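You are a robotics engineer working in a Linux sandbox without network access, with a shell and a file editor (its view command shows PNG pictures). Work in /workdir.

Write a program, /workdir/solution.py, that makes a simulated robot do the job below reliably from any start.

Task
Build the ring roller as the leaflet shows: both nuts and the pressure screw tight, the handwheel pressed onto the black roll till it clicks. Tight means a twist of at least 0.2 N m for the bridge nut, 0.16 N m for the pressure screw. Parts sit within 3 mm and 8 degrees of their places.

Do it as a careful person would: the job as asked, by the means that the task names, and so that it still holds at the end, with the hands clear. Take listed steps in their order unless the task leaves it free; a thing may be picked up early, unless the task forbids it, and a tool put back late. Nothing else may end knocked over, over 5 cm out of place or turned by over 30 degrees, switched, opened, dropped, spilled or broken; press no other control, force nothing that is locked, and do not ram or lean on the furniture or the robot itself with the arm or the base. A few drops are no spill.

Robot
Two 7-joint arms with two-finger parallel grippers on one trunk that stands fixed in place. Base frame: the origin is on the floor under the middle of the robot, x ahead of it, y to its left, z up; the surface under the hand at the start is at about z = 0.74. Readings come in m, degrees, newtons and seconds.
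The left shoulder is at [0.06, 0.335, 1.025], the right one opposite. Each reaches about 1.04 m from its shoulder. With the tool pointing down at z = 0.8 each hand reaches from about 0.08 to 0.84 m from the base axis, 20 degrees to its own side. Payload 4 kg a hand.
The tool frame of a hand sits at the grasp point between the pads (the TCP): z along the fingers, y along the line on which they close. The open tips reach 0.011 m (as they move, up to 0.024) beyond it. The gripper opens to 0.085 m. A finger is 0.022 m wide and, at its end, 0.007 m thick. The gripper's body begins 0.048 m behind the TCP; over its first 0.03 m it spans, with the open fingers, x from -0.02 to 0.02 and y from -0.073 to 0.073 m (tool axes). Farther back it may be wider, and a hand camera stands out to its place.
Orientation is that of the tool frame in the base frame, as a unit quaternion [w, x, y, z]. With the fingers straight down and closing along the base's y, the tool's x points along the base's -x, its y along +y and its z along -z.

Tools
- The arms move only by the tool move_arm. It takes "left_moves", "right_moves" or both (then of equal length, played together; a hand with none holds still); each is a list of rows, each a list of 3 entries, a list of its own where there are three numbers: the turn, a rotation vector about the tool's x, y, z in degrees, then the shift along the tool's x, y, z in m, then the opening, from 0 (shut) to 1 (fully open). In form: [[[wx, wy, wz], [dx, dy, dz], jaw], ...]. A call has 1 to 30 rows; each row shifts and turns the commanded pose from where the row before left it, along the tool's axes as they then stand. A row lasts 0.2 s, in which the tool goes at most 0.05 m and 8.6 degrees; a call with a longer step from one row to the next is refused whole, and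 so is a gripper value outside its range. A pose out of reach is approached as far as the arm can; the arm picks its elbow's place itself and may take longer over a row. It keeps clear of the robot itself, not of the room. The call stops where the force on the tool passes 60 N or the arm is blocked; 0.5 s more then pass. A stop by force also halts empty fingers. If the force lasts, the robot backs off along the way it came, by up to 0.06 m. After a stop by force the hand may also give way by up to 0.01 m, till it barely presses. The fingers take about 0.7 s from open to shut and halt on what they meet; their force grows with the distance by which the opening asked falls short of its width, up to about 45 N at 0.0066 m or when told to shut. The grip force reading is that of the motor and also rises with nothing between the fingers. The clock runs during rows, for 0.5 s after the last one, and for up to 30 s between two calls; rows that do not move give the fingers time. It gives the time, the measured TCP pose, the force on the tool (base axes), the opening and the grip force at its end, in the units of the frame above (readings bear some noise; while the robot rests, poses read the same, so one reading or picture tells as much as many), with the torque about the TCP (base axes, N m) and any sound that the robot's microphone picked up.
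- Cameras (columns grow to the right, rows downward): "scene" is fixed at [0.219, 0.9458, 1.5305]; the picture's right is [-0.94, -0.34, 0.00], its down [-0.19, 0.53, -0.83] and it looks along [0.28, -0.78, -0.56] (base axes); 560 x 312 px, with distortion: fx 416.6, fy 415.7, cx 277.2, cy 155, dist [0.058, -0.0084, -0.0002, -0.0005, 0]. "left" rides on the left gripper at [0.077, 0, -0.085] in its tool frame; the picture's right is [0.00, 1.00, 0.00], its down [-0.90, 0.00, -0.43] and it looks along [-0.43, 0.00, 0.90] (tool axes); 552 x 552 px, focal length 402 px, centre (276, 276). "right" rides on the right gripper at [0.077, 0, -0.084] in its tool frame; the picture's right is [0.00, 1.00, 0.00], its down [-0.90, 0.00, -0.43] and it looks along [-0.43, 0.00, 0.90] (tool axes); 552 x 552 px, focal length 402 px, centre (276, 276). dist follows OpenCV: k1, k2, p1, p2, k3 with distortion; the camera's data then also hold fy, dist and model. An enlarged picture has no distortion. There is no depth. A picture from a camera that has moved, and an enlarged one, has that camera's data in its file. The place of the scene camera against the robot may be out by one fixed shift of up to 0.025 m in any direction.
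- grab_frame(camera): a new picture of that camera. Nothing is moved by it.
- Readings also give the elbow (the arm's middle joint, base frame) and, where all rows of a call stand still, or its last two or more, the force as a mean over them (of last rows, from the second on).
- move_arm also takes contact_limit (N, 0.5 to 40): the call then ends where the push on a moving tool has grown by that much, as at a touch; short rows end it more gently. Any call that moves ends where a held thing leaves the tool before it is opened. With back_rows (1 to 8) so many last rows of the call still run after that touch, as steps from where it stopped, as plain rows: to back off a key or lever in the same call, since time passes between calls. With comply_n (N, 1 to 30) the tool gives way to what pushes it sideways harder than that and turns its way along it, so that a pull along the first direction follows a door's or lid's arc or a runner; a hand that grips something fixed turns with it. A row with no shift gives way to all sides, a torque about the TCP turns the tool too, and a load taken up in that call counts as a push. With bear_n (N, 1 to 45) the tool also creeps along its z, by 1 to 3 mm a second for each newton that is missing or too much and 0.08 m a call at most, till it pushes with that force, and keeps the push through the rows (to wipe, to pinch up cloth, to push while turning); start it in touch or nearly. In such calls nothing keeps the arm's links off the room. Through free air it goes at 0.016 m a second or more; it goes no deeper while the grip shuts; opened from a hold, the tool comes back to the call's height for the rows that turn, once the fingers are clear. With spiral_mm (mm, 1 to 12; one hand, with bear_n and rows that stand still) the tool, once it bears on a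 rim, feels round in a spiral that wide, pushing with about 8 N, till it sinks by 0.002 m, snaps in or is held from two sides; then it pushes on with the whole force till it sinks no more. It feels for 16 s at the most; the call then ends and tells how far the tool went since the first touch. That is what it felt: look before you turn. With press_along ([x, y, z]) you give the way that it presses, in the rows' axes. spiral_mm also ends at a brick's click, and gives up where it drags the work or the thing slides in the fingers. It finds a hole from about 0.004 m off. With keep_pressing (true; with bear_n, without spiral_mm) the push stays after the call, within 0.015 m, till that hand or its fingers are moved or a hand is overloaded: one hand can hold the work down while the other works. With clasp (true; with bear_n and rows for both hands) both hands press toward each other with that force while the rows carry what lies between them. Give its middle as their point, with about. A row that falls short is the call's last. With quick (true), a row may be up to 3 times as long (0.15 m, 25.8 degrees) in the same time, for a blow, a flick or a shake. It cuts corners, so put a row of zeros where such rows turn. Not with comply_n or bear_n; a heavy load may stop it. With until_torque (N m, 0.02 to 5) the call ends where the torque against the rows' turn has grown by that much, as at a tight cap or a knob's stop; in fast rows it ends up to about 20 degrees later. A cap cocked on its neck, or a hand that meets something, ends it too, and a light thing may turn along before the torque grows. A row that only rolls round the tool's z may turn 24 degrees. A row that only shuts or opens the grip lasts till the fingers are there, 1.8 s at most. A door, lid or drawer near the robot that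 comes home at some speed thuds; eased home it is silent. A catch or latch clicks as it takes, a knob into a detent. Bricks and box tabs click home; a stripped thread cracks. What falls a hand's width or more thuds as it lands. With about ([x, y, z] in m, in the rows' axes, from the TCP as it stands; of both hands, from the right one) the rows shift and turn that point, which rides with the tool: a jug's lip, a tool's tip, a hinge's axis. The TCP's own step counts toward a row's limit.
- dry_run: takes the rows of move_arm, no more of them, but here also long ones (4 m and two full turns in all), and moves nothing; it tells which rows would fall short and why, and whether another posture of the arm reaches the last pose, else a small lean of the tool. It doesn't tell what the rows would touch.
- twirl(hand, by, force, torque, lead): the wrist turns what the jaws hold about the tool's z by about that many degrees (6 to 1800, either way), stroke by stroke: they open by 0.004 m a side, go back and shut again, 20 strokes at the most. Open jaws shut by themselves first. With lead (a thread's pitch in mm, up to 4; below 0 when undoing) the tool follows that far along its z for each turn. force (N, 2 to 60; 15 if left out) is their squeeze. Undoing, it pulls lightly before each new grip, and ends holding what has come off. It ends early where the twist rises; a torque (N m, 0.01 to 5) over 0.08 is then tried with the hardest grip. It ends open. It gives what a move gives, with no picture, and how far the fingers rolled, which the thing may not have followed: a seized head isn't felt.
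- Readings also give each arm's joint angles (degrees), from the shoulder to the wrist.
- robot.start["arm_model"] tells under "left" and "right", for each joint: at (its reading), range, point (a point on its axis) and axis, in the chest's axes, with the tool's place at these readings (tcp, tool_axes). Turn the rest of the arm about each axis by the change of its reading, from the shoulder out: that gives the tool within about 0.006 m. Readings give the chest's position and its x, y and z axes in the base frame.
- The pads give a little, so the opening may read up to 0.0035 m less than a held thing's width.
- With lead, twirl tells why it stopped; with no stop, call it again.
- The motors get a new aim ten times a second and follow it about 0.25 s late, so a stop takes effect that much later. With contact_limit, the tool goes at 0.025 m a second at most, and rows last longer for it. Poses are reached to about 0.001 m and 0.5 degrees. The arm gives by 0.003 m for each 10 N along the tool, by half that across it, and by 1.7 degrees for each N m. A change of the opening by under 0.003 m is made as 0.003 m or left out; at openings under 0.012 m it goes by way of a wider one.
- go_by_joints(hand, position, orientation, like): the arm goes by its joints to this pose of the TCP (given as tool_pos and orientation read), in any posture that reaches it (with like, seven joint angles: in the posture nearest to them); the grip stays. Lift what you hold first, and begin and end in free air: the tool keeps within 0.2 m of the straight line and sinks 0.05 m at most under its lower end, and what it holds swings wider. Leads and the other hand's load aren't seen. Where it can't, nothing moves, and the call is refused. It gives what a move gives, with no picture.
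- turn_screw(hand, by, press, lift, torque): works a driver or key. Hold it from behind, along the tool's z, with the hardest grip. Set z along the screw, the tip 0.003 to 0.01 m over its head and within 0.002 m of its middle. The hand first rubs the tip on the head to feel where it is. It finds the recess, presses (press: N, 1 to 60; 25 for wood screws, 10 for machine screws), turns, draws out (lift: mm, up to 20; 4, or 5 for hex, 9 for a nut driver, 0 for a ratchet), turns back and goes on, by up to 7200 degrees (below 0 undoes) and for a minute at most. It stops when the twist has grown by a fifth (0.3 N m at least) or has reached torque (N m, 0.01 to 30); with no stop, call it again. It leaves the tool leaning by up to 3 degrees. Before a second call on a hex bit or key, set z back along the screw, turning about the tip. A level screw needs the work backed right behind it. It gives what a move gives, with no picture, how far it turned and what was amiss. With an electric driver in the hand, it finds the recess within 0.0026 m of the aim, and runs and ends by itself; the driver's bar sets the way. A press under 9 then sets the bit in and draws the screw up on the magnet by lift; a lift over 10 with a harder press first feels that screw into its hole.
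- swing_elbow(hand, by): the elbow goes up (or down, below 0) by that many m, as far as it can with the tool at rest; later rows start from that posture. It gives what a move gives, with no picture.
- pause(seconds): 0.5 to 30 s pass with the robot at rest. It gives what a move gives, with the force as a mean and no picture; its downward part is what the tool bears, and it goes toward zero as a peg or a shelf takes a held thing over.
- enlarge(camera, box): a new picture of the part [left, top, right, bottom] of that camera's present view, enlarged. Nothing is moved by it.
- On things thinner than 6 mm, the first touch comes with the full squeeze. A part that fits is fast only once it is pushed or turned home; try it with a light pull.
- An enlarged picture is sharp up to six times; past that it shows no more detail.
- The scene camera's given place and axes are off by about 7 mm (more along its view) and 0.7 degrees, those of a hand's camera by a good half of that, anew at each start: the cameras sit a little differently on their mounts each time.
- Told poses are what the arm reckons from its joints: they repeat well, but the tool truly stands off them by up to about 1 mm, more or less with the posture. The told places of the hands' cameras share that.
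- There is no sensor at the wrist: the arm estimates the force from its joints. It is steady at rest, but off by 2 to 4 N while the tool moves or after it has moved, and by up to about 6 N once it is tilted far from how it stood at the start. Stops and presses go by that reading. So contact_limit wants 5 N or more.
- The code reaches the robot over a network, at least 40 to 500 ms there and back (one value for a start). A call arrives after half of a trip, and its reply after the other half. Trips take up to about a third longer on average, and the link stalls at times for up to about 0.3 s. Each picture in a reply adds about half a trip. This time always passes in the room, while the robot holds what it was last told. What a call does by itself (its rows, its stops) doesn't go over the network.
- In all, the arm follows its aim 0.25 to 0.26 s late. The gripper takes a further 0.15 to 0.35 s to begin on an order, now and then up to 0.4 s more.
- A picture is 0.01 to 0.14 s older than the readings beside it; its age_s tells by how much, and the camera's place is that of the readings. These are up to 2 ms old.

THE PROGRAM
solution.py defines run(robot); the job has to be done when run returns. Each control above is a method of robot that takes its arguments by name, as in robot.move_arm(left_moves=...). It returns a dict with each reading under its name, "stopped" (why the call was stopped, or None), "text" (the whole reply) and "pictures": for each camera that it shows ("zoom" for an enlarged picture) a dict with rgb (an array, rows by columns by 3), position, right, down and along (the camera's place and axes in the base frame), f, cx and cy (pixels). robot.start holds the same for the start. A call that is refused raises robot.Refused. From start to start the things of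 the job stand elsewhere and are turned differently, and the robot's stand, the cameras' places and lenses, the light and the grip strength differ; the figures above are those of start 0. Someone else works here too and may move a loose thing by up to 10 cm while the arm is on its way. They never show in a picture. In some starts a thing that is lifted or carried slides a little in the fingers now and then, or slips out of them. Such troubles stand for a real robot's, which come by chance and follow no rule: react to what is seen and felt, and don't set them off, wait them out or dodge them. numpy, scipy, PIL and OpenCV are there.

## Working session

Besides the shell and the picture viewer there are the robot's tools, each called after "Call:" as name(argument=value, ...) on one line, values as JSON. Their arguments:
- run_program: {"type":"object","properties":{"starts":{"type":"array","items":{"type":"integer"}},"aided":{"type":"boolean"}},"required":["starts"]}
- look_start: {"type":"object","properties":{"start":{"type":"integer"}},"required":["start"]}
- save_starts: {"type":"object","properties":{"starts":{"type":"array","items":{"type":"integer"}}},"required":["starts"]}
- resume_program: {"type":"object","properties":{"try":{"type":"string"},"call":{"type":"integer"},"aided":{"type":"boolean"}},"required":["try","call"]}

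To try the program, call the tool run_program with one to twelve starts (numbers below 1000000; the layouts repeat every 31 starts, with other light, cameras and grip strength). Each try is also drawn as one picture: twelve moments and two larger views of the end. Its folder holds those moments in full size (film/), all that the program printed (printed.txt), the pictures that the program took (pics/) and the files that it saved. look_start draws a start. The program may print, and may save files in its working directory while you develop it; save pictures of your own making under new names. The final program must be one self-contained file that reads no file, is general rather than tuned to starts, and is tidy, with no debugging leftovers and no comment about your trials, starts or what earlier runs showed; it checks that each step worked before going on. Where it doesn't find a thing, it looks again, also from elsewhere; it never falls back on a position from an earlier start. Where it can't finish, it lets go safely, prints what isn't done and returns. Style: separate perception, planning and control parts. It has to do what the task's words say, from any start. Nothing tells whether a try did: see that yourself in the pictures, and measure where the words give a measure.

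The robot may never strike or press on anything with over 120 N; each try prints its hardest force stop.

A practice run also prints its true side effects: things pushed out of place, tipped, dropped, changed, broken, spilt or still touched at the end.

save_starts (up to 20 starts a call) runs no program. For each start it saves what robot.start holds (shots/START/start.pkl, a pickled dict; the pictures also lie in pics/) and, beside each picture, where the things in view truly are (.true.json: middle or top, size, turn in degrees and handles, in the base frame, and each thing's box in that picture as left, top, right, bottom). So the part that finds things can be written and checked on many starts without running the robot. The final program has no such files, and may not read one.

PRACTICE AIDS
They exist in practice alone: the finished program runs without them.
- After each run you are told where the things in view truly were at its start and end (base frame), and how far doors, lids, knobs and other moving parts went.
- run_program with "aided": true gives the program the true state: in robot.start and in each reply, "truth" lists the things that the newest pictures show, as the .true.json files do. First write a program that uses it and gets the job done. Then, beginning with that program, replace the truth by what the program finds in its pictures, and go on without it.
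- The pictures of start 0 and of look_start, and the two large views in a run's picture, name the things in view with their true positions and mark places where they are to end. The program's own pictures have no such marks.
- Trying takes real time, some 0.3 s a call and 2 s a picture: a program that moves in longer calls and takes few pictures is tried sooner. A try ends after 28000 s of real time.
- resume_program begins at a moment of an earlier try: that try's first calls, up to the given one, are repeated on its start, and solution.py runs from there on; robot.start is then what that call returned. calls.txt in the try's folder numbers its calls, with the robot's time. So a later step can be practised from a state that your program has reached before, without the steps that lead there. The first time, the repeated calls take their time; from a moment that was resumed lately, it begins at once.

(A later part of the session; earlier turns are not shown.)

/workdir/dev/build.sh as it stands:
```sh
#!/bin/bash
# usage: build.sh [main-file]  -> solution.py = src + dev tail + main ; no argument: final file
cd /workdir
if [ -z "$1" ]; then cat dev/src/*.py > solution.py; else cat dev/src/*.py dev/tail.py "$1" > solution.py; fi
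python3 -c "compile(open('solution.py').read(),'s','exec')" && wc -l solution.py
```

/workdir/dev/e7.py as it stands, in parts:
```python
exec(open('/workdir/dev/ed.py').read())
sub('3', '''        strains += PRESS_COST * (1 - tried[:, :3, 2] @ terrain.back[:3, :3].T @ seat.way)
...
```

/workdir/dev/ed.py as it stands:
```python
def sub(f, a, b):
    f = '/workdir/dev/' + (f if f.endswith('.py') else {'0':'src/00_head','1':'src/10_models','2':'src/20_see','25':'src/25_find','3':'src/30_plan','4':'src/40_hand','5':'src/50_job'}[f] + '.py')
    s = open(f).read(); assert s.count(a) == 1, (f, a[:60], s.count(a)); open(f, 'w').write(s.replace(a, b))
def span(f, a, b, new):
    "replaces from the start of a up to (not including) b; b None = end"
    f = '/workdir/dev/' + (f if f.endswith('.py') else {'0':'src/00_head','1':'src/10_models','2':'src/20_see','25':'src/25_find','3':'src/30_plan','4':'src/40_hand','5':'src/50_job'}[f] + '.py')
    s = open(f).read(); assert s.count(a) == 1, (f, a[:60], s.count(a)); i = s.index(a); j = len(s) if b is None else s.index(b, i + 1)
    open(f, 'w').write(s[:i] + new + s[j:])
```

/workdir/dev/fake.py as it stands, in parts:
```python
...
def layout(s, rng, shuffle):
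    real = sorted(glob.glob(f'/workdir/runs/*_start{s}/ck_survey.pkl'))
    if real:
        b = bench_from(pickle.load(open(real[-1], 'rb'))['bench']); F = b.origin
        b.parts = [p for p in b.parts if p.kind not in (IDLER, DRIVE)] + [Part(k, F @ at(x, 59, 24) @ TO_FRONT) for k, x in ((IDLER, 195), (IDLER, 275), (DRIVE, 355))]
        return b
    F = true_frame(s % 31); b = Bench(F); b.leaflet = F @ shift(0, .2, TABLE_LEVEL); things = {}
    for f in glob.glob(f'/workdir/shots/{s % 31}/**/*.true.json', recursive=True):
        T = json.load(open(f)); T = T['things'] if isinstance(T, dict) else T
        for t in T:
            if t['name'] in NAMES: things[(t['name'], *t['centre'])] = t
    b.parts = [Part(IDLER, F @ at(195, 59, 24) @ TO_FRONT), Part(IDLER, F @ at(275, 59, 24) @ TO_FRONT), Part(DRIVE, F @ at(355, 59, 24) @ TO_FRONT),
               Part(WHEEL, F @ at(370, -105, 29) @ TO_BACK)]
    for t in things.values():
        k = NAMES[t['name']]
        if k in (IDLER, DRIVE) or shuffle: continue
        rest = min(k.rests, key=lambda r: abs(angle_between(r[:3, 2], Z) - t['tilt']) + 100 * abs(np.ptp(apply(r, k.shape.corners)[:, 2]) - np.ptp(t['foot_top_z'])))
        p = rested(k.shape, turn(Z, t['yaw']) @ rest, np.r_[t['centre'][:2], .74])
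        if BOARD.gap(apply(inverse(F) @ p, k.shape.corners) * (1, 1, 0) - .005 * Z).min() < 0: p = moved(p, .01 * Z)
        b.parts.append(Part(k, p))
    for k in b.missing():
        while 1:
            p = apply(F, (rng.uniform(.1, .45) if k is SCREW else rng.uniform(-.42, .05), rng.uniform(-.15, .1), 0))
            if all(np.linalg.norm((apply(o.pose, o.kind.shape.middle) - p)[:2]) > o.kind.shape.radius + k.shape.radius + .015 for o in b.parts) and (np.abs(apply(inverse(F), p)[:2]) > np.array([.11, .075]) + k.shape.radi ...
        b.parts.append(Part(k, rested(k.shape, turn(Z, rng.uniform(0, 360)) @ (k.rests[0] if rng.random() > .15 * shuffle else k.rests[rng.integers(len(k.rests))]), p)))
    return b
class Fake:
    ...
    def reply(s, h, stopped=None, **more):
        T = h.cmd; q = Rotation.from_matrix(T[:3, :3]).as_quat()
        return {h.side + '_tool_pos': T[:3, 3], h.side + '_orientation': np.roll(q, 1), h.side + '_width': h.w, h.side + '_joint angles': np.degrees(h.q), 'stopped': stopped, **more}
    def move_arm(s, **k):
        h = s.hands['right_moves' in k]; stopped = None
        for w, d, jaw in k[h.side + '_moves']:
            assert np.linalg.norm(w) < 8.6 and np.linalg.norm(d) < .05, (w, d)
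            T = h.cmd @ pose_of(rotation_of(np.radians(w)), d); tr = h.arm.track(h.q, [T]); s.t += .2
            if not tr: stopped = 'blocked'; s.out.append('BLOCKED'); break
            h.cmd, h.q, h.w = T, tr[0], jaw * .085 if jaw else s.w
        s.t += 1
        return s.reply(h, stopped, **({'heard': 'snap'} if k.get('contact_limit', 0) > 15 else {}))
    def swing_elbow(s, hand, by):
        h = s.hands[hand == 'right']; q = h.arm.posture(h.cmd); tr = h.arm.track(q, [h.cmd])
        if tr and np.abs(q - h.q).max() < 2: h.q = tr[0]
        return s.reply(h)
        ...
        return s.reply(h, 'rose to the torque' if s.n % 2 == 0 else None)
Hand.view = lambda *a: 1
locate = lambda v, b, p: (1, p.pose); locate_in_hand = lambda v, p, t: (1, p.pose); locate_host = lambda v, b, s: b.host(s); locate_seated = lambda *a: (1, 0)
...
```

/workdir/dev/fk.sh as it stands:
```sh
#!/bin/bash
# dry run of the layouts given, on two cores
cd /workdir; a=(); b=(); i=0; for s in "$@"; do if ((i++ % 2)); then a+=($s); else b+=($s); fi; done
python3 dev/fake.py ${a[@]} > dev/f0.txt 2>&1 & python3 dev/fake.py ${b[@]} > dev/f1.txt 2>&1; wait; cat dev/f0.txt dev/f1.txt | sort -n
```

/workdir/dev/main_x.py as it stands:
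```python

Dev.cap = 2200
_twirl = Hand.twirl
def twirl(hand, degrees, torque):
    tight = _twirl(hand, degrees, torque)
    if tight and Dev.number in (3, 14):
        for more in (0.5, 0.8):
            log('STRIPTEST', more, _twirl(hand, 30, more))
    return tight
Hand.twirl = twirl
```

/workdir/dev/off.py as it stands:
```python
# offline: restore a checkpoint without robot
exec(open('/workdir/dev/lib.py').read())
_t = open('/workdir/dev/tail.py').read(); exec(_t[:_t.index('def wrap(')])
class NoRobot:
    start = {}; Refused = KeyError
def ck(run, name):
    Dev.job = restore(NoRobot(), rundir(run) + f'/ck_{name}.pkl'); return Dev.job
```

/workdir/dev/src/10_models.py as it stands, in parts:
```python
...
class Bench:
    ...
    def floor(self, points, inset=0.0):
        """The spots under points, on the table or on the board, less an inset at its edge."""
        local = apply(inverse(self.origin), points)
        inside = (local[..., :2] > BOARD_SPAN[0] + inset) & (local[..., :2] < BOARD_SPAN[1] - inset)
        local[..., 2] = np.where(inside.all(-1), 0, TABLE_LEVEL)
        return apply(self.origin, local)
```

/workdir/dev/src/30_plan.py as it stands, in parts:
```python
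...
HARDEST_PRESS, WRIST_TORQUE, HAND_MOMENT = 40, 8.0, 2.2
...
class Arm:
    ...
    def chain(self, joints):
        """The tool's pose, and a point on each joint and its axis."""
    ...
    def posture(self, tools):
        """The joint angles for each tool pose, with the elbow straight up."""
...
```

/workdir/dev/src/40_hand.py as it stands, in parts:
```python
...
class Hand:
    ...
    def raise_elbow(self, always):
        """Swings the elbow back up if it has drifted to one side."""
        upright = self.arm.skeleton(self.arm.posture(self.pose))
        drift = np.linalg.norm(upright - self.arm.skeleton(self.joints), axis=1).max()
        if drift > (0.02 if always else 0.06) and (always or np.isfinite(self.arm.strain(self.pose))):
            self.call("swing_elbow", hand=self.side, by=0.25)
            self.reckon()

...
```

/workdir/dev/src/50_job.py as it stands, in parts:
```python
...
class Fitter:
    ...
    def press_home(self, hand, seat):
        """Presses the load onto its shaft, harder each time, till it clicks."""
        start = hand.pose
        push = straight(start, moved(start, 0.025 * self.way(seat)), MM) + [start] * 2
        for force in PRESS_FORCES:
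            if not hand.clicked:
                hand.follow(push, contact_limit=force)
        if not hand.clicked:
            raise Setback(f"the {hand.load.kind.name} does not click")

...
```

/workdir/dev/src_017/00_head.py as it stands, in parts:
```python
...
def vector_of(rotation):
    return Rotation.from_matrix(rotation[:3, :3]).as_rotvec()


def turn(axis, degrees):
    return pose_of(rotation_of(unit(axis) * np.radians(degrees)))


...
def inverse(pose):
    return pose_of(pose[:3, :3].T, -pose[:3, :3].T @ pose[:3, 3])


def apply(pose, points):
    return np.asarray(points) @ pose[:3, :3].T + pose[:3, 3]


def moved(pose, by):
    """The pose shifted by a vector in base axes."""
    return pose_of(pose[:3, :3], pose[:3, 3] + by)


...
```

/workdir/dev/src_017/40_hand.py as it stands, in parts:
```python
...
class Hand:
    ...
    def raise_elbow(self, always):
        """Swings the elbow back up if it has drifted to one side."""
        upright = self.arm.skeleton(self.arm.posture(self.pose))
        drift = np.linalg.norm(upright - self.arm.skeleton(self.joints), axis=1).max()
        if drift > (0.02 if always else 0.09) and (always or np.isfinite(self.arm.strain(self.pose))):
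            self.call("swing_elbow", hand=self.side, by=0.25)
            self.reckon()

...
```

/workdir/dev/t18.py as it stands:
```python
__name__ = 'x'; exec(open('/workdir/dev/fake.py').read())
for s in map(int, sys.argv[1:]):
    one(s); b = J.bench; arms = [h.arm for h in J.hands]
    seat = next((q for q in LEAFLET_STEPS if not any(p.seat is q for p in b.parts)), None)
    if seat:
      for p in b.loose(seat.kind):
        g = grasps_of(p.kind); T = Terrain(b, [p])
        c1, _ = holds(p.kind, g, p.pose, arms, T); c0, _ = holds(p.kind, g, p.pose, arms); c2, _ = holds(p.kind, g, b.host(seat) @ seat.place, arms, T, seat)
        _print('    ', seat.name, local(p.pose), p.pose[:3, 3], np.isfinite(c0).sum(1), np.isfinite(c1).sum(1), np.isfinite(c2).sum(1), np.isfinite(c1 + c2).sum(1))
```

```bash
cd /workdir && cat > /tmp/e.py <<'EOF'
exec(open('/workdir/dev/ed.py').read())
sub('4', '(0.02 if always else 0.06)', '(0.02 if always else 0.09)')
span('fake.py', '    def swing_elbow', 'Hand.view =', '''    def solve(s, h, T, q2):
        def miss(q):
            A = h.arm.chain(q)[0]; return np.r_[vector_of(T @ inverse(A)), (A - T)[:3, 3], .02 * (q[2] - q2), .001 * (q - h.q)]
        h.q = least_squares(miss, h.q).x
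    def swing_elbow(s, hand, by):
        h = s.hands[hand == 'right']; top = h.arm.chain(h.arm.posture(h.cmd))[1][3, 2]
        for q2 in np.linspace(h.q[2], 0, 12)[1:]:
            if h.arm.chain(h.q)[1][3, 2] < top - .008: s.solve(h, h.cmd, q2)
        return s.reply(h)
    def twirl(s, hand, **k):
        h = s.hands[hand == 'right']; s.n = getattr(s, 'n', 0) + 1; sg = 1 if hand == 'right' else -1
        for q2 in np.linspace(h.q[2], sg * max(.62 * h.q[3], .6), 21)[1:]:
            h.cmd = h.cmd @ turn(Z, 205 / 20); h.q = h.q.copy(); h.q[6] -= sg * np.radians(205 / 20); s.solve(h, h.cmd, q2)
        if s.n % 2 == 0:
            back = np.random.uniform(150, 210); h.cmd = h.cmd @ turn(Z, -back); h.q[6] += sg * np.radians(back); s.solve(h, h.cmd, h.q[2])
        return s.reply(h, 'rose to the torque' if s.n % 2 == 0 else None)
''')
sub('fake.py', "        return s.reply(h, stopped, **(", """        if k.get('contact_limit', 0) > 15:
            T, P, A = h.arm.chain(h.q); f = -40 * J.bench.origin[:3, 1]
            s.out.append('load' + '/'.join(f'{abs(A[j] @ (np.cross(T[:3, 3] - P[j], f) + np.cross(T[:3, 2], -HAND_MOMENT * Z))):.1f}' for j in (4, 5)))
        return s.reply(h, stopped, **(""")
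EOF
python3 /tmp/e.py; time dev/fk.sh $(seq 0 30) | cut -c1-250
```

```text
0 OK 474s cpu 20 blR2 blR3 blR3 blR5 roR1 roR1 blL7 blL42> blL28> blR3 roR0 yoR1 plR3 nuR1 nuL2 scR20> scL6 haR7@40:7.7 load8.2/7.4
1 OK 468s cpu 20 blR2 blR3 blR3 blR9 roR2 roR1 blL20> blR5 blL45> blR27> blR3 roR0 yoR1 plR5 nuR2 nuL4 scR9 haR7@22:6.6 load4.1/9.8
2 OK 413s cpu 12 blR2 blL3 blL5 blL2 roR1 roR1 blL5 blL10 roR0 yoR0 plR4 nuL0 nuL0 scR13 haR8@40:7.8 load7.5/7.8
3 OK 478s cpu 17 blR2 blR4 blR3 blL3 roR1 roR2 blL11 blL46> blR31> blR6 roR0 yoL3 plL6 nuL1 nuL1 scR8 haR9@14:7.0 load8.5/2.4
4 OK 449s cpu 12 blR2 blR3 blL4 blR5 roR1 roR1 blR7 blR9 roR0 yoR0 plR1 nuL2 nuL2 scR18> scL6 haR6@28:7.9 load6.1/7.3
5 OK 422s cpu 11 blR2 blL2 blR2 blL4 roR1 roR1 blL6 blL10 roR0 yoL2 plL6 nuL0 nuL0 scR9 haR7@14:7.6 load4.3/10.5
6 FAIL 310s cpu 15 blR3 blR5 blL6 blR8 roR2 roR2 blL14 blL9 roR1 yoR1 plR3 nuL4 [ridge nut is in sight and in reach] [ridge nut is in sight and in reach] [ridge nut is in sight and in reach]
7 OK 422s cpu 12 blR2 blR3 blL4 blR7 roR2 roR1 blR7 blL10 roR0 yoR0 plR2 nuL2 nuL3 scR14 haR7@22:6.6 load4.9/8.8
8 OK 412s cpu 14 blR2 blR3 blR2 blL2 roR1 roR1 blL7 blL9 roR0 yoR2 plL8 nuL0 nuL1 scR19 haR8@40:8.0 load8.0/6.3
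9 OK 460s cpu 15 blR2 blR3 blR6 blR6 roR2 roR2 blR7 blL18> blR3 roR2 yoL14 plR1 nuR2 nuL5 scR18> scR6 haR5@28:7.1 load5.3/8.6
10 OK 425s cpu 12 blL4 blL2 blL4 blL2 roR3 roR1 blL6 blL9 roR1 yoL0 plL3 nuL0 nuL0 scR10 haR7@22:7.9 load6.3/8.8
11 OK 493s cpu 21 blL3 blL3 blL5 blL8 roL2 roL1 blL42> blL29> blL5 blL45> blL31> blL6 roL1 yoL29> yoL15 plL2 nuL0 nuL1 scL28> scL8 haL4@22:6.4 load6.1/1.9
12 OK 464s cpu 18 blL4 blL3 blL4 blL3 roR2 roR1 blL3 blL43> blR30> blR4 roR0 yoL0 plL2 nuL0 nuL0 scR8 haR8@14:8.1 load6.1/10.1
13 OK 425s cpu 13 blR2 blR3 blR3 blL3 roR1 roR1 blL4 blR7 roR0 yoL1 plL7 nuL0 nuL0 scR11 haR8@22:6.8 load4.7/8.5
14 OK 415s cpu 13 blL4 blL2 blL5 blL3 roL2 roL2 blL7 blL9 roL4 yoL0 plL5 nuL0 nuL4 scL32> scR10 haL4@22:8.3 load8.2/1.6
15 OK 426s cpu 13 blR5 blR5 blL4 blR8 roR2 roR1 blL7 blR9 roR0 yoR0 plR2 nuL2 nuL0 scR7 haR7@22:7.3 load5.7/8.2
16 OK 427s cpu 12 blR5 blR5 blR5 blR8 roR2 roR2 blL8 blR10 roR1 yoL4 plR2 nuL3 nuL3 scR4 haR5@22:7.3 load3.9/10.1
17 OK 464s cpu 15 blL5 blR7 blL4 blL5 roR4 roR2 blL7 blR32> blR3 roR3 yoR2 plL5 nuL1 nuL0 scR18> scL6 haR6@22:7.4 load5.8/9.1
18 OK 440s cpu 13 blL7 blR6 blL4 blR9 roR6 roR4 blL20 blL30> blR3 roR5 yoR1 plR5 nuL2 nuL2 scR13 haR6@22:7.5 load5.2/9.9
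19 OK 439s cpu 13 blR2 blL2 blR3 blL2 roR1 roR2 blL4 blL9 roR1 yoL2 plL5 nuL0 nuL1 scL8 haR14@0:7.9 load8.1/5.5
20 OK 424s cpu 13 blR2 blR3 blR2 blR5 roR1 roR2 blR6 blR19> blR4 roR0 yoR1 plR1 nuR0 nuR2 scR9 haR8@14:6.6 load8.3/3.1
21 OK 414s cpu 14 blR2 blR4 blL4 blL4 roR1 roR1 blL5 blL6 roR0 yoR0 plR3 nuL1 nuL0 scR9 haR8@14:7.7 load6.0/9.7
22 OK 439s cpu 15 blR2 blR5 blL4 blL6 roR1 roR1 blL8 blL18> blR3 roR0 yoR1 plR2 nuL1 nuL1 scR7 haR8@22:6.9 load4.9/8.4
23 OK 403s cpu 13 blR2 blR3 blR3 blR5 roR1 roR1 blR8 blR8 roR0 yoR3 plR2 nuR0 nuR1 scR20> scR7 haR6@30:7.5 load7.1/7.0
24 OK 481s cpu 19 blR16 blR4 blL8 blR15 roR3 roR2 blL25> blR6 blR27> blR3 roR2 yoR1 plR2 nuR2 nuL4 scR19> scL6 haR6@22:7.3 load5.0/9.5
25 OK 397s cpu 13 blR2 blR4 blR2 blR7 roR1 roR1 blR6 blR17> blR3 roR0 yoR0 plR1 nuR0 nuR2 scR8 haR8@14:7.0 load4.8/10.0
26 OK 424s cpu 15 blL3 blL5 blL4 blL11 roL6 roR2 blL3 blL6 roR5 yoL2 plL4 nuL0 nuL0 scL9 [left arm has no clear way] scL11 [left arm has no clear way] scR12 haR9@20:8.1 load4.3/10.4
27 OK 501s cpu 21 blR2 blL3 blR3 blL3 roR1 roR2 blR28> blL3 blL49> blR31> blR6 roR0 yoR3 plR2 nuL0 nuL1 scR8 haR10@14:7.2 load8.8/2.3
28 OK 409s cpu 14 blR2 blR2 blR2 blR3 roR1 roR1 blR8 blL41> blR7 roR0 yoR3 plR1 nuR0 nuR4 scR5 haR6@22:7.4 load4.9/9.4
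29 OK 427s cpu 13 blL5 blR7 blL4 blL6 roR2 roR1 blL8 blR7 roR0 yoR0 plL5 nuL1 nuL1 scR10 haR7@22:6.5 load4.7/9.0
30 OK 414s cpu 12 blR2 blR5 blL4 blR6 roR1 roR1 blR6 blL6 roR0 yoR0 plR1 nuL2 nuL2 scR13 haR7@22:6.2 load4.2/9.2
real	3m48.530s
user	7m16.235s
sys	0m13.015s
```

```bash
cd /workdir && cat > /tmp/e.py <<'EOF'
exec(open('/workdir/dev/ed.py').read())
sub('fake.py', "        return b\n    F = true", "        for p in b.parts: c = apply(p.pose, p.kind.shape.corners); p.pose = moved(p.pose, Z * max(0, -(c - b.floor(c, .004))[:, 2].min()))\n        return b\n    F = true")
sub('5', '''        if not hand.clicked:
            raise''', '''        if not hand.clicked:
            hand.arm.dislikes.append(start)
            raise''')
EOF
python3 /tmp/e.py; python3 dev/t18.py 6 | cut -c1-250
```

```text
6 OK 476s cpu 19 blR3 blR5 blL6 blR8 roR2 roR2 blL14 blL9 roR1 yoR1 plR3 nuL4 nuR41> nuL10 scR24> scL6 haR5@28:7.6 load5.7/8.5
```

```bash
cd /workdir && printf '\nDev.cap = 2300\n' > dev/main_x.py && dev/build.sh dev/main_x.py && cp -r dev/src dev/src_018 && df -h /workdir | tail -1 && du -sh runs
```

```text
2272 solution.py
/dev/vda        252G  3.8G   78G   5% /
2.3G	runs
```

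Call:
run_program(starts=[48,55,34,58,42,45,51,59,37,40,47,39], aided=true)

```text
start 48: the program ran to its end; ended at 1243 s after 322 calls; force stops 0; side effects: none; picture: runs/018_start48/film.png
truly, at the start (base frame, m): bearing block middle [0.666, 0.136, 0.76], turned 125.0 degrees; bearing block middle [0.466, 0.155, 0.749], turned -112.0 degrees; bearing block middle [0.501, 0.203, 0.76], turned -133.0 degrees; bearing block middle [0.67, 0.232, 0.76], turned -52.0 degrees; bearing block middle [0.802, 0.225, 0.76], turned 157.0 degrees; bearing block middle [0.699, 0.279, 0.76], turned -88.0 degrees; idler roll middle [0.746, -0.205, 0.774], turned -88.0 degrees; idler roll middle [0.749, -0.285, 0.774], turned -88.0 degrees; drive roll middle [0.742, -0.365, 0.774], turned -88.0 degrees; pressure yoke middle [0.491, 0.046, 0.76], turned 58.0 degrees; bridge plate middle [0.586, 0.248, 0.758], turned -88.0 degrees; bridge nut middle [0.84, 0.329, 0.751], turned -50.0 degrees; bridge nut middle [0.752, 0.345, 0.761], turned 19.0 degrees; pressure screw middle [0.673, -0.458, 0.756], turned 23.0 degrees; handwheel middle [0.604, -0.385, 0.779], turned -88.0 degrees; screw stand middle [0.591, -0.209, 0.763], turned -88.0 degrees
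truly, at the end (base frame, m): bearing block middle [0.648, 0.032, 0.786], turned -88.0 degrees; bearing block middle [0.65, -0.012, 0.812], turned 92.0 degrees; bearing block middle [0.709, 0.034, 0.786], turned 92.0 degrees; bearing block middle [0.711, -0.01, 0.812], turned -88.0 degrees; idler roll middle [0.678, 0.034, 0.791], turned -88.0 degrees; drive roll middle [0.671, -0.012, 0.817], turned -88.0 degrees; pressure yoke middle [0.681, -0.011, 0.836], turned -88.0 degrees; bridge plate middle [0.68, -0.011, 0.862], turned -88.0 degrees; bridge nut middle [0.651, -0.032, 0.873], turned 72.0 degrees; bridge nut middle [0.71, 0.01, 0.873], turned -73.0 degrees; pressure screw middle [0.68, -0.011, 0.88], turned -60.0 degrees; handwheel middle [0.621, -0.014, 0.817], turned -88.0 degrees; screw stand middle [0.592, -0.209, 0.763], turned -88.0 degrees

start 55: the program ran to its end; ended at 1224 s after 345 calls; force stops 0; side effects: none; picture: runs/018_start55/film.png
truly, at the start (base frame, m): bearing block middle [0.595, -0.008, 0.76], turned -17.0 degrees; bearing block middle [0.806, -0.239, 0.76], turned 51.0 degrees; bearing block middle [0.537, 0.162, 0.749], turned 60.0 degrees; bearing block middle [0.793, 0.114, 0.76], turned 165.0 degrees; bearing block middle [0.593, 0.295, 0.76], turned 89.0 degrees; bearing block middle [0.873, 0.129, 0.76], turned -102.0 degrees; idler roll middle [0.755, -0.351, 0.774], turned -96.0 degrees; idler roll middle [0.746, -0.43, 0.774], turned -96.0 degrees; drive roll middle [0.729, -0.509, 0.774], turned -96.0 degrees; pressure yoke middle [0.59, -0.109, 0.764], turned -41.0 degrees; bridge plate middle [0.641, 0.081, 0.758], turned -93.0 degrees; bridge nut middle [0.67, 0.161, 0.761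], turned -64.0 degrees; bridge nut middle [0.765, 0.21, 0.761], turned -36.0 degrees; screw stand middle [0.601, -0.334, 0.763], turned -96.0 degrees; roller frame middle [0.716, -0.15, 0.813], turned -96.0 degrees; roller kitting board middle [0.691, -0.147, 0.758], turned -96.0 degrees
truly, at the end (base frame, m): bearing block middle [0.686, -0.146, 0.812], turned 84.0 degrees; bearing block middle [0.747, -0.153, 0.812], turned -96.0 degrees; bearing block middle [0.691, -0.103, 0.786], turned 84.0 degrees; bearing block middle [0.751, -0.11, 0.786], turned 84.0 degrees; idler roll middle [0.711, -0.194, 0.791], turned -96.0 degrees; idler roll middle [0.721, -0.106, 0.791], turned -96.0 degrees; drive roll middle [0.709, -0.149, 0.817], turned -96.0 degrees; pressure yoke middle [0.717, -0.15, 0.836], turned -96.0 degrees; bridge plate middle [0.717, -0.15, 0.862], turned -96.0 degrees; bridge nut middle [0.749, -0.133, 0.873], turned -168.0 degrees; bridge nut middle [0.685, -0.167, 0.873], turned -39.0 degrees; pressure screw middle [0.717, -0.15, 0.88], turned 107.0 degrees; handwheel middle [0.659, -0.144, 0.817], turned -96.0 degrees; screw stand middle [0.601, -0.334, 0.763], turned -96.0 degrees

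start 34: the program ran to its end; ended at 1168 s after 318 calls; force stops 0; side effects: none; picture: runs/018_start34/film.png
truly, at the start (base frame, m): bearing block middle [0.633, -0.013, 0.76], turned -122.0 degrees; bearing block middle [0.379, -0.11, 0.76], turned 76.0 degrees; bearing block middle [0.649, 0.13, 0.76], turned -132.0 degrees; bearing block middle [0.407, 0.316, 0.749], turned -40.0 degrees; bearing block middle [0.353, 0.226, 0.76], turned -115.0 degrees; bearing block middle [0.617, 0.069, 0.76], turned 29.0 degrees; idler roll middle [0.526, -0.354, 0.774], turned -97.0 degrees; idler roll middle [0.517, -0.433, 0.774], turned -97.0 degrees; drive roll middle [0.499, -0.512, 0.774], turned -97.0 degrees; pressure yoke middle [0.317, 0.025, 0.76], turned 130.0 degrees; bridge plate middle [0.347, 0.162, 0.758], turned -93.0 degrees; bridge nut middle [0.431, 0.248, 0.761], turned -113.0 degrees; bridge nut middle [0.515, 0.211, 0.761], turned 74.0 degrees; pressure screw middle [0.613, -0.418, 0.757], turned 4.0 degrees; handwheel middle [0.359, -0.511, 0.779], turned -97.0 degrees; roller frame middle [0.489, -0.153, 0.813], turned -97.0 degrees
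truly, at the end (base frame, m): bearing block middle [0.525, -0.112, 0.786], turned -97.0 degrees; bearing block middle [0.454, -0.193, 0.786], turned 83.0 degrees; bearing block middle [0.46, -0.15, 0.812], turned -97.0 degrees; bearing block middle [0.52, -0.157, 0.812], turned -97.0 degrees; bearing block middle [0.465, -0.105, 0.786], turned 83.0 degrees; idler roll middle [0.484, -0.197, 0.791], turned -97.0 degrees; idler roll middle [0.495, -0.109, 0.791], turned -97.0 degrees; drive roll middle [0.481, -0.152, 0.817], turned -97.0 degrees; pressure yoke middle [0.489, -0.153, 0.836], turned -97.0 degrees; bridge plate middle [0.49, -0.153, 0.862], turned 83.0 degrees; bridge nut middle [0.457, -0.169, 0.873], turned -107.0 degrees; bridge nut middle [0.521, -0.136, 0.873], turned -154.0 degrees; pressure screw middle [0.49, -0.153, 0.88], turned 166.0 degrees; handwheel middle [0.432, -0.146, 0.817], turned -97.0 degrees; screw stand middle [0.372, -0.336, 0.763], turned -97.0 degrees; green work t-shirt middle [0.712, 0.393, 0.784], its own corners (two of the hem, then the upper outer ends) [[0.806, 0.39, 0.743], [0.7, 0.376, 0.742], [0.807, 0.511, 0.752], [0.773, 0.326, 0.741]], the middle of its top edge [0.606, 0.437, 0.745], 12% lying open

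start 58: the program ran to its end; ended at 1195 s after 329 calls; force stops 0; side effects: none; picture: runs/018_start58/film.png
truly, at the start (base frame, m): bearing block middle [0.287, -0.083, 0.749], turned -125.0 degrees; bearing block middle [0.564, -0.006, 0.76], turned 20.0 degrees; bearing block middle [0.646, 0.105, 0.76], turned 83.0 degrees; bearing block middle [0.315, 0.195, 0.749], turned -56.0 degrees; bearing block middle [0.589, 0.141, 0.76], turned 14.0 degrees; bearing block middle [0.518, 0.165, 0.76], turned -5.0 degrees; idler roll middle [0.532, -0.333, 0.774], turned -96.0 degrees; idler roll middle [0.524, -0.413, 0.774], turned -96.0 degrees; drive roll middle [0.508, -0.491, 0.774], turned -96.0 degrees; pressure yoke middle [0.325, -0.23, 0.764], turned 114.0 degrees; bridge plate middle [0.407, 0.103, 0.758], turned -96.0 degrees; bridge nut middle [0.417, 0.27, 0.761], turned 84.0 degrees; bridge nut middle [0.54, 0.256, 0.761], turned -122.0 degrees; pressure screw middle [0.451, -0.555, 0.761], turned -110.0 degrees; handwheel middle [0.368, -0.493, 0.779], turned -96.0 degrees; screw stand middle [0.378, -0.317, 0.763], turned -96.0 degrees
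truly, at the end (base frame, m): bearing block middle [0.527, -0.092, 0.786], turned 84.0 degrees; bearing block middle [0.517, -0.179, 0.786], turned 84.0 degrees; bearing block middle [0.462, -0.13, 0.812], turned 84.0 degrees; bearing block middle [0.458, -0.174, 0.786], turned -96.0 degrees; bearing block middle [0.466, -0.086, 0.786], turned 84.0 degrees; idler roll middle [0.496, -0.089, 0.791], turned -96.0 degrees; idler roll middle [0.488, -0.176, 0.791], turned -96.0 degrees; drive roll middle [0.484, -0.132, 0.817], turned -96.0 degrees; pressure yoke middle [0.492, -0.132, 0.836], turned 84.0 degrees; bridge plate middle [0.492, -0.132, 0.862], turned -96.0 degrees; bridge nut middle [0.46, -0.15, 0.873], turned 113.0 degrees; bridge nut middle [0.524, -0.116, 0.873], turned 77.0 degrees; pressure screw middle [0.492, -0.132, 0.88], turned -88.0 degrees; handwheel middle [0.435, -0.127, 0.817], turned -96.0 degrees; screw stand middle [0.378, -0.317, 0.763], turned -96.0 degrees; green work t-shirt middle [0.706, 0.416, 0.784], its own corners (two of the hem, then the upper outer ends) [[0.8, 0.415, 0.743], [0.694, 0.399, 0.742], [0.799, 0.537, 0.752], [0.768, 0.35, 0.741]], the middle of its top edge [0.6, 0.459, 0.745], 12% lying open

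start 42: the program ran to its end; ended at 1304 s after 388 calls; force stops 0; side effects: none; picture: runs/018_start42/film.png
truly, at the start (base frame, m): bearing block middle [0.34, 0.429, 0.76], turned -71.0 degrees; bearing block middle [0.551, 0.668, 0.749], turned -38.0 degrees; bearing block middle [0.247, 0.531, 0.76], turned 63.0 degrees; bearing block middle [0.402, 0.618, 0.76], turned -74.0 degrees; bearing block middle [0.46, 0.728, 0.76], turned 60.0 degrees; bearing block middle [0.122, 0.616, 0.749], turned 146.0 degrees; idler roll middle [0.711, 0.325, 0.774], turned -51.0 degrees; idler roll middle [0.762, 0.263, 0.774], turned -51.0 degrees; drive roll middle [0.806, 0.196, 0.774], turned -51.0 degrees; pressure yoke middle [0.37, 0.304, 0.755], turned -150.0 degrees; bridge plate middle [0.309, 0.586, 0.758], turned -51.0 degrees; bridge nut middle [0.351, 0.783, 0.761], turned 170.0 degrees; bridge nut middle [0.2, 0.64, 0.761], turned -108.0 degrees; pressure screw middle [0.791, 0.098, 0.758], turned -61.0 degrees; handwheel middle [0.709, 0.095, 0.779], turned -51.0 degrees; roller frame middle [0.541, 0.438, 0.813], turned -51.0 degrees
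truly, at the end (base frame, m): bearing block middle [0.546, 0.385, 0.786], turned 129.0 degrees; bearing block middle [0.565, 0.457, 0.812], turned -51.0 degrees; bearing block middle [0.49, 0.453, 0.786], turned 129.0 degrees; bearing block middle [0.593, 0.423, 0.786], turned 129.0 degrees; bearing block middle [0.537, 0.491, 0.786], turned 129.0 degrees; bearing block middle [0.518, 0.418, 0.812], turned -51.0 degrees; idler roll middle [0.513, 0.473, 0.791], turned -51.0 degrees; idler roll middle [0.569, 0.404, 0.791], turned -51.0 degrees; drive roll middle [0.535, 0.433, 0.817], turned -51.0 degrees; pressure yoke middle [0.54, 0.438, 0.836], turned 130.0 degrees; bridge plate middle [0.541, 0.438, 0.862], turned -51.0 degrees; bridge nut middle [0.552, 0.472, 0.873], turned 112.0 degrees; bridge nut middle [0.531, 0.403, 0.873], turned 74.0 degrees; pressure screw middle [0.541, 0.438, 0.88], turned -145.0 degrees; handwheel middle [0.485, 0.415, 0.776], turned -48.0 degrees

start 45: the program ran to its end; ended at 1235 s after 324 calls; force stops 0; side effects: none; picture: runs/018_start45/film.png
truly, at the start (base frame, m): bearing block middle [0.462, 0.334, 0.76], turned -176.0 degrees; bearing block middle [0.561, 0.245, 0.76], turned 165.0 degrees; bearing block middle [0.532, 0.63, 0.76], turned -74.0 degrees; bearing block middle [0.474, 0.568, 0.76], turned 36.0 degrees; bearing block middle [0.44, 0.612, 0.76], turned -135.0 degrees; bearing block middle [0.397, 0.523, 0.76], turned 91.0 degrees; idler roll middle [0.771, 0.25, 0.774], turned -49.0 degrees; idler roll middle [0.824, 0.19, 0.774], turned -49.0 degrees; drive roll middle [0.87, 0.124, 0.774], turned -49.0 degrees; pressure yoke middle [0.673, 0.446, 0.764], turned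 -125.0 degrees; bridge plate middle [0.299, 0.486, 0.758], turned 102.0 degrees; bridge nut middle [0.222, 0.587, 0.761], turned 50.0 degrees; bridge nut middle [0.364, 0.635, 0.761], turned -6.0 degrees; pressure screw middle [0.944, 0.295, 0.752], turned -151.0 degrees; handwheel middle [0.776, 0.021, 0.779], turned -49.0 degrees; roller frame middle [0.596, 0.357, 0.813], turned -49.0 degrees
truly, at the end (base frame, m): bearing block middle [0.604, 0.304, 0.786], turned 131.0 degrees; bearing block middle [0.62, 0.378, 0.812], turned 131.0 degrees; idler roll middle [0.567, 0.39, 0.791], turned -49.0 degrees; idler roll middle [0.626, 0.324, 0.791], turned -49.0 degrees; bridge plate middle [0.596, 0.357, 0.862], turned 131.0 degrees; bridge nut middle [0.587, 0.323, 0.873], turned -125.0 degrees; bridge nut middle [0.606, 0.392, 0.873], turned -92.0 degrees; handwheel middle [0.553, 0.319, 0.817], turned -49.0 degrees; green work t-shirt middle [0.34, 0.888, 0.784], its own corners (two of the hem, then the upper outer ends) [[0.405, 0.955, 0.743], [0.344, 0.867, 0.742], [0.315, 1.037, 0.752], [0.431, 0.888, 0.741]], the middle of its top edge [0.236, 0.839, 0.745], 12% lying open

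start 51: the program ran to its end; ended at 1200 s after 312 calls; force stops 0; side effects: none; picture: runs/018_start51/film.png
truly, at the start (base frame, m): bearing block middle [0.393, -0.446, 0.76], turned 146.0 degrees; bearing block middle [0.499, -0.219, 0.75], turned 128.0 degrees; bearing block middle [0.662, -0.137, 0.76], turned 78.0 degrees; bearing block middle [0.757, -0.436, 0.76], turned 28.0 degrees; bearing block middle [0.69, -0.373, 0.76], turned -155.0 degrees; bearing block middle [0.713, -0.297, 0.76], turned -76.0 degrees; idler roll middle [0.399, -0.681, 0.774], turned -137.0 degrees; idler roll middle [0.341, -0.736, 0.774], turned -137.0 degrees; drive roll middle [0.276, -0.784, 0.774], turned -137.0 degrees; pressure yoke middle [0.476, -0.303, 0.764], turned -11.0 degrees; bridge plate middle [0.625, -0.253, 0.758], turned 146.0 degrees; bridge nut middle [0.854, -0.337, 0.761], turned 84.0 degrees; bridge nut middle [0.772, -0.244, 0.761], turned 156.0 degrees; pressure screw middle [0.131, -0.764, 0.757], turned -98.0 degrees; handwheel middle [0.17, -0.694, 0.779], turned -137.0 degrees; screw stand middle [0.293, -0.568, 0.763], turned -137.0 degrees
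truly, at the end (base frame, m): bearing block middle [0.521, -0.526, 0.812], turned -137.0 degrees; bearing block middle [0.48, -0.482, 0.812], turned -137.0 degrees; bearing block middle [0.489, -0.556, 0.786], turned -137.0 degrees; bearing block middle [0.447, -0.512, 0.786], turned -137.0 degrees; bearing block middle [0.554, -0.495, 0.786], turned -137.0 degrees; bearing block middle [0.513, -0.452, 0.786], turned 43.0 degrees; idler roll middle [0.534, -0.474, 0.791], turned -137.0 degrees; idler roll middle [0.468, -0.534, 0.791], turned -137.0 degrees; drive roll middle [0.495, -0.498, 0.817], turned -137.0 degrees; pressure yoke middle [0.501, -0.503, 0.836], turned -137.0 degrees; bridge plate middle [0.501, -0.504, 0.862], turned 43.0 degrees; bridge nut middle [0.465, -0.496, 0.873], turned -12.0 degrees; bridge nut middle [0.536, -0.512, 0.873], turned 123.0 degrees; pressure screw middle [0.501, -0.504, 0.88], turned 64.0 degrees; handwheel middle [0.461, -0.461, 0.817], turned -137.0 degrees

start 59: the program ran to its end; ended at 1263 s after 381 calls; force stops 0; side effects: none; picture: runs/018_start59/film.png
truly, at the start (base frame, m): bearing block middle [0.582, -0.666, 0.76], turned 24.0 degrees; bearing block middle [0.434, -0.446, 0.76], turned -115.0 degrees; bearing block middle [0.692, -0.455, 0.76], turned -32.0 degrees; bearing block middle [0.576, -0.229, 0.749], turned 61.0 degrees; bearing block middle [0.722, -0.489, 0.76], turned -139.0 degrees; bearing block middle [0.652, -0.429, 0.76], turned -47.0 degrees; idler roll middle [0.338, -0.786, 0.774], turned -139.0 degrees; idler roll middle [0.277, -0.838, 0.774], turned -139.0 degrees; drive roll middle [0.211, -0.884, 0.774], turned -139.0 degrees; pressure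 yoke middle [0.256, -0.556, 0.764], turned 75.0 degrees; bridge plate middle [0.565, -0.361, 0.758], turned 161.0 degrees; bridge nut middle [0.803, -0.461, 0.761], turned -68.0 degrees; bridge nut middle [0.658, -0.255, 0.761], turned -162.0 degrees; pressure screw middle [0.001, -0.749, 0.757], turned 146.0 degrees; roller frame middle [0.447, -0.613, 0.813], turned -139.0 degrees; roller kitting board middle [0.431, -0.594, 0.758], turned -139.0 degrees
truly, at the end (base frame, m): bearing block middle [0.501, -0.608, 0.786], turned 41.0 degrees; bearing block middle [0.468, -0.638, 0.812], turned -139.0 degrees; bearing block middle [0.462, -0.563, 0.786], turned 41.0 degrees; idler roll middle [0.481, -0.585, 0.791], turned -139.0 degrees; idler roll middle [0.414, -0.644, 0.791], turned -139.0 degrees; drive roll middle [0.442, -0.609, 0.817], turned -139.0 degrees; pressure yoke middle [0.448, -0.615, 0.836], turned -139.0 degrees; bridge plate middle [0.448, -0.614, 0.862], turned 41.0 degrees; bridge nut middle [0.483, -0.624, 0.873], turned -134.0 degrees; bridge nut middle [0.413, -0.605, 0.873], turned -2.0 degrees; pressure screw middle [0.448, -0.614, 0.88], turned -156.0 degrees; handwheel middle [0.41, -0.571, 0.817], turned -139.0 degrees

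start 37: the program ran to its end; ended at 1413 s after 392 calls; force stops 0; side effects: none; picture: runs/018_start37/film.png
truly, at the start (base frame, m): bearing block middle [0.663, -0.016, 0.76], turned -1.0 degrees; bearing block middle [0.764, 0.002, 0.76], turned -11.0 degrees; bearing block middle [0.765, 0.07, 0.76], turned -90.0 degrees; bearing block middle [0.704, 0.12, 0.76], turned -7.0 degrees; bearing block middle [0.764, 0.132, 0.76], turned -90.0 degrees; bearing block middle [0.803, 0.131, 0.76], turned 139.0 degrees; idler roll middle [0.741, -0.352, 0.774], turned -90.0 degrees; idler roll middle [0.741, -0.432, 0.774], turned -90.0 degrees; drive roll middle [0.733, -0.512, 0.774], turned -90.0 degrees; pressure yoke middle [0.488, -0.046, 0.76], turned -106.0 degrees; bridge plate middle [0.627, 0.12, 0.758], turned 70.0 degrees; bridge nut middle [0.709, 0.227, 0.761], turned -34.0 degrees; bridge nut middle [0.563, 0.324, 0.751], turned 143.0 degrees; pressure screw middle [0.577, -0.405, 0.762], turned -170.0 degrees; handwheel middle [0.594, -0.528, 0.779], turned -90.0 degrees; roller frame middle [0.68, -0.157, 0.813], turned -90.0 degrees
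truly, at the end (base frame, m): bearing block middle [0.711, -0.113, 0.786], turned 90.0 degrees; bearing block middle [0.711, -0.201, 0.786], turned 90.0 degrees; bearing block middle [0.65, -0.201, 0.786], turned -90.0 degrees; bearing block middle [0.651, -0.113, 0.786], turned -90.0 degrees; bearing block middle [0.711, -0.157, 0.812], turned -90.0 degrees; bearing block middle [0.651, -0.157, 0.812], turned 91.0 degrees; idler roll middle [0.681, -0.113, 0.791], turned -90.0 degrees; pressure yoke middle [0.681, -0.157, 0.836], turned -90.0 degrees; bridge plate middle [0.68, -0.157, 0.862], turned 90.0 degrees; bridge nut middle [0.711, -0.137, 0.873], turned 4.0 degrees; bridge nut middle [0.651, -0.177, 0.873], turned -117.0 degrees; pressure screw middle [0.68, -0.157, 0.88], turned -118.0 degrees; handwheel middle [0.623, -0.157, 0.817], turned -90.0 degrees; screw stand middle [0.586, -0.352, 0.763], turned -90.0 degrees

start 40: the program ran to its end; ended at 1388 s after 383 calls; force stops 0; side effects: none; picture: runs/018_start40/film.png
truly, at the start (base frame, m): bearing block middle [0.486, -0.129, 0.756], turned 1.0 degrees; bearing block middle [0.547, -0.143, 0.76], turned 32.0 degrees; bearing block middle [0.795, 0.118, 0.76], turned 88.0 degrees; bearing block middle [0.513, 0.166, 0.76], turned 94.0 degrees; bearing block middle [0.747, 0.082, 0.76], turned -127.0 degrees; bearing block middle [0.676, 0.086, 0.76], turned 164.0 degrees; idler roll middle [0.744, -0.379, 0.774], turned -89.0 degrees; idler roll middle [0.746, -0.458, 0.774], turned -89.0 degrees; drive roll middle [0.738, -0.539, 0.774], turned -89.0 degrees; pressure yoke middle [0.469, 0.005, 0.755], turned 16.0 degrees; bridge plate middle [0.592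, 0.077, 0.758], turned -89.0 degrees; bridge nut middle [0.693, 0.151, 0.761], turned -13.0 degrees; bridge nut middle [0.761, 0.187, 0.761], turned -94.0 degrees; handwheel middle [0.599, -0.556, 0.779], turned -89.0 degrees; screw stand middle [0.59, -0.381, 0.763], turned -89.0 degrees; roller frame middle [0.681, -0.184, 0.813], turned -89.0 degrees
truly, at the end (base frame, m): bearing block middle [0.712, -0.184, 0.812], turned -89.0 degrees; bearing block middle [0.712, -0.14, 0.786], turned 91.0 degrees; bearing block middle [0.652, -0.229, 0.786], turned -89.0 degrees; bearing block middle [0.651, -0.141, 0.786], turned 91.0 degrees; idler roll middle [0.681, -0.14, 0.791], turned -89.0 degrees; pressure yoke middle [0.682, -0.184, 0.836], turned -89.0 degrees; bridge plate middle [0.681, -0.184, 0.862], turned -89.0 degrees; bridge nut middle [0.652, -0.205, 0.873], turned -72.0 degrees; handwheel middle [0.624, -0.185, 0.817], turned -89.0 degrees

start 47: the program ran to its end; ended at 1126 s after 294 calls; force stops 0; side effects: none; picture: runs/018_start47/film.png
truly, at the start (base frame, m): bearing block middle [0.627, 0.031, 0.76], turned -9.0 degrees; bearing block middle [0.469, -0.036, 0.758], turned 153.0 degrees; bearing block middle [0.622, 0.156, 0.76], turned -127.0 degrees; bearing block middle [0.574, 0.138, 0.76], turned 39.0 degrees; bearing block middle [0.713, 0.172, 0.76], turned 83.0 degrees; bearing block middle [0.646, 0.209, 0.76], turned -7.0 degrees; idler roll middle [0.738, -0.278, 0.774], turned -86.0 degrees; idler roll middle [0.743, -0.357, 0.774], turned -86.0 degrees; drive roll middle [0.74, -0.438, 0.774], turned -86.0 degrees; pressure yoke middle [0.761, 0.123, 0.764], turned -177.0 degrees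; bridge plate middle [0.462, 0.157, 0.758], turned 92.0 degrees; bridge nut middle [0.593, 0.322, 0.761], turned -21.0 degrees; bridge nut middle [0.511, 0.307, 0.761], turned 145.0 degrees; pressure screw middle [0.792, -0.525, 0.757], turned -50.0 degrees; handwheel middle [0.602, -0.462, 0.779], turned -86.0 degrees; screw stand middle [0.583, -0.287, 0.763], turned -86.0 degrees
truly, at the end (base frame, m): bearing block middle [0.632, -0.045, 0.786], turned 94.0 degrees; idler roll middle [0.662, -0.043, 0.791], turned -86.0 degrees; drive roll middle [0.657, -0.087, 0.817], turned -86.0 degrees; bridge plate middle [0.666, -0.087, 0.862], turned 94.0 degrees; bridge nut middle [0.694, -0.064, 0.873], turned 17.0 degrees; bridge nut middle [0.637, -0.108, 0.873], turned 163.0 degrees; handwheel middle [0.607, -0.09, 0.817], turned -86.0 degrees; screw stand middle [0.584, -0.287, 0.763], turned -86.0 degrees

start 39: the program ran to its end; ended at 1185 s after 295 calls; force stops 0; side effects: none; picture: runs/018_start39/film.png
truly, at the start (base frame, m): bearing block middle [0.421, 0.057, 0.76], turned -81.0 degrees; bearing block middle [0.418, -0.033, 0.76], turned 50.0 degrees; bearing block middle [0.363, 0.223, 0.76], turned 153.0 degrees; bearing block middle [0.475, 0.16, 0.76], turned -89.0 degrees; bearing block middle [0.57, 0.144, 0.76], turned 1.0 degrees; bearing block middle [0.408, 0.15, 0.76], turned -159.0 degrees; idler roll middle [0.597, -0.316, 0.774], turned -88.0 degrees; idler roll middle [0.6, -0.396, 0.774], turned -88.0 degrees; drive roll middle [0.595, -0.476, 0.774], turned -88.0 degrees; pressure yoke middle [0.629, -0.124, 0.764], turned 163.0 degrees; bridge plate middle [0.324, 0.139, 0.756], turned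 177.0 degrees; bridge nut middle [0.55, 0.232, 0.761], turned 152.0 degrees; bridge nut middle [0.414, 0.277, 0.761], turned -176.0 degrees; pressure screw middle [0.406, -0.501, 0.766], turned 0.0 degrees; handwheel middle [0.457, -0.497, 0.779], turned -88.0 degrees; roller frame middle [0.528, -0.123, 0.813], turned -88.0 degrees
truly, at the end (base frame, m): bearing block middle [0.557, -0.078, 0.786], turned -88.0 degrees; bearing block middle [0.561, -0.165, 0.786], turned -87.0 degrees; bearing block middle [0.499, -0.124, 0.812], turned 92.0 degrees; bearing block middle [0.497, -0.08, 0.786], turned -88.0 degrees; bearing block middle [0.559, -0.122, 0.812], turned 92.0 degrees; idler roll middle [0.527, -0.078, 0.791], turned -88.0 degrees; drive roll middle [0.521, -0.123, 0.817], turned -87.0 degrees; bridge plate middle [0.529, -0.123, 0.862], turned 92.0 degrees; bridge nut middle [0.558, -0.102, 0.873], turned -133.0 degrees; bridge nut middle [0.5, -0.144, 0.873], turned -137.0 degrees; pressure screw middle [0.529, -0.123, 0.88], turned 134.0 degrees; handwheel middle [0.471, -0.126, 0.817], turned -87.0 degrees; screw stand middle [0.442, -0.322, 0.763], turned -88.0 degrees; green work t-shirt middle [0.662, 0.451, 0.784], its own corners (two of the hem, then the upper outer ends) [[0.755, 0.463, 0.743], [0.653, 0.432, 0.742], [0.737, 0.583, 0.752], [0.733, 0.394, 0.741]], the middle of its top edge [0.55, 0.478, 0.745], 12% lying open
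```

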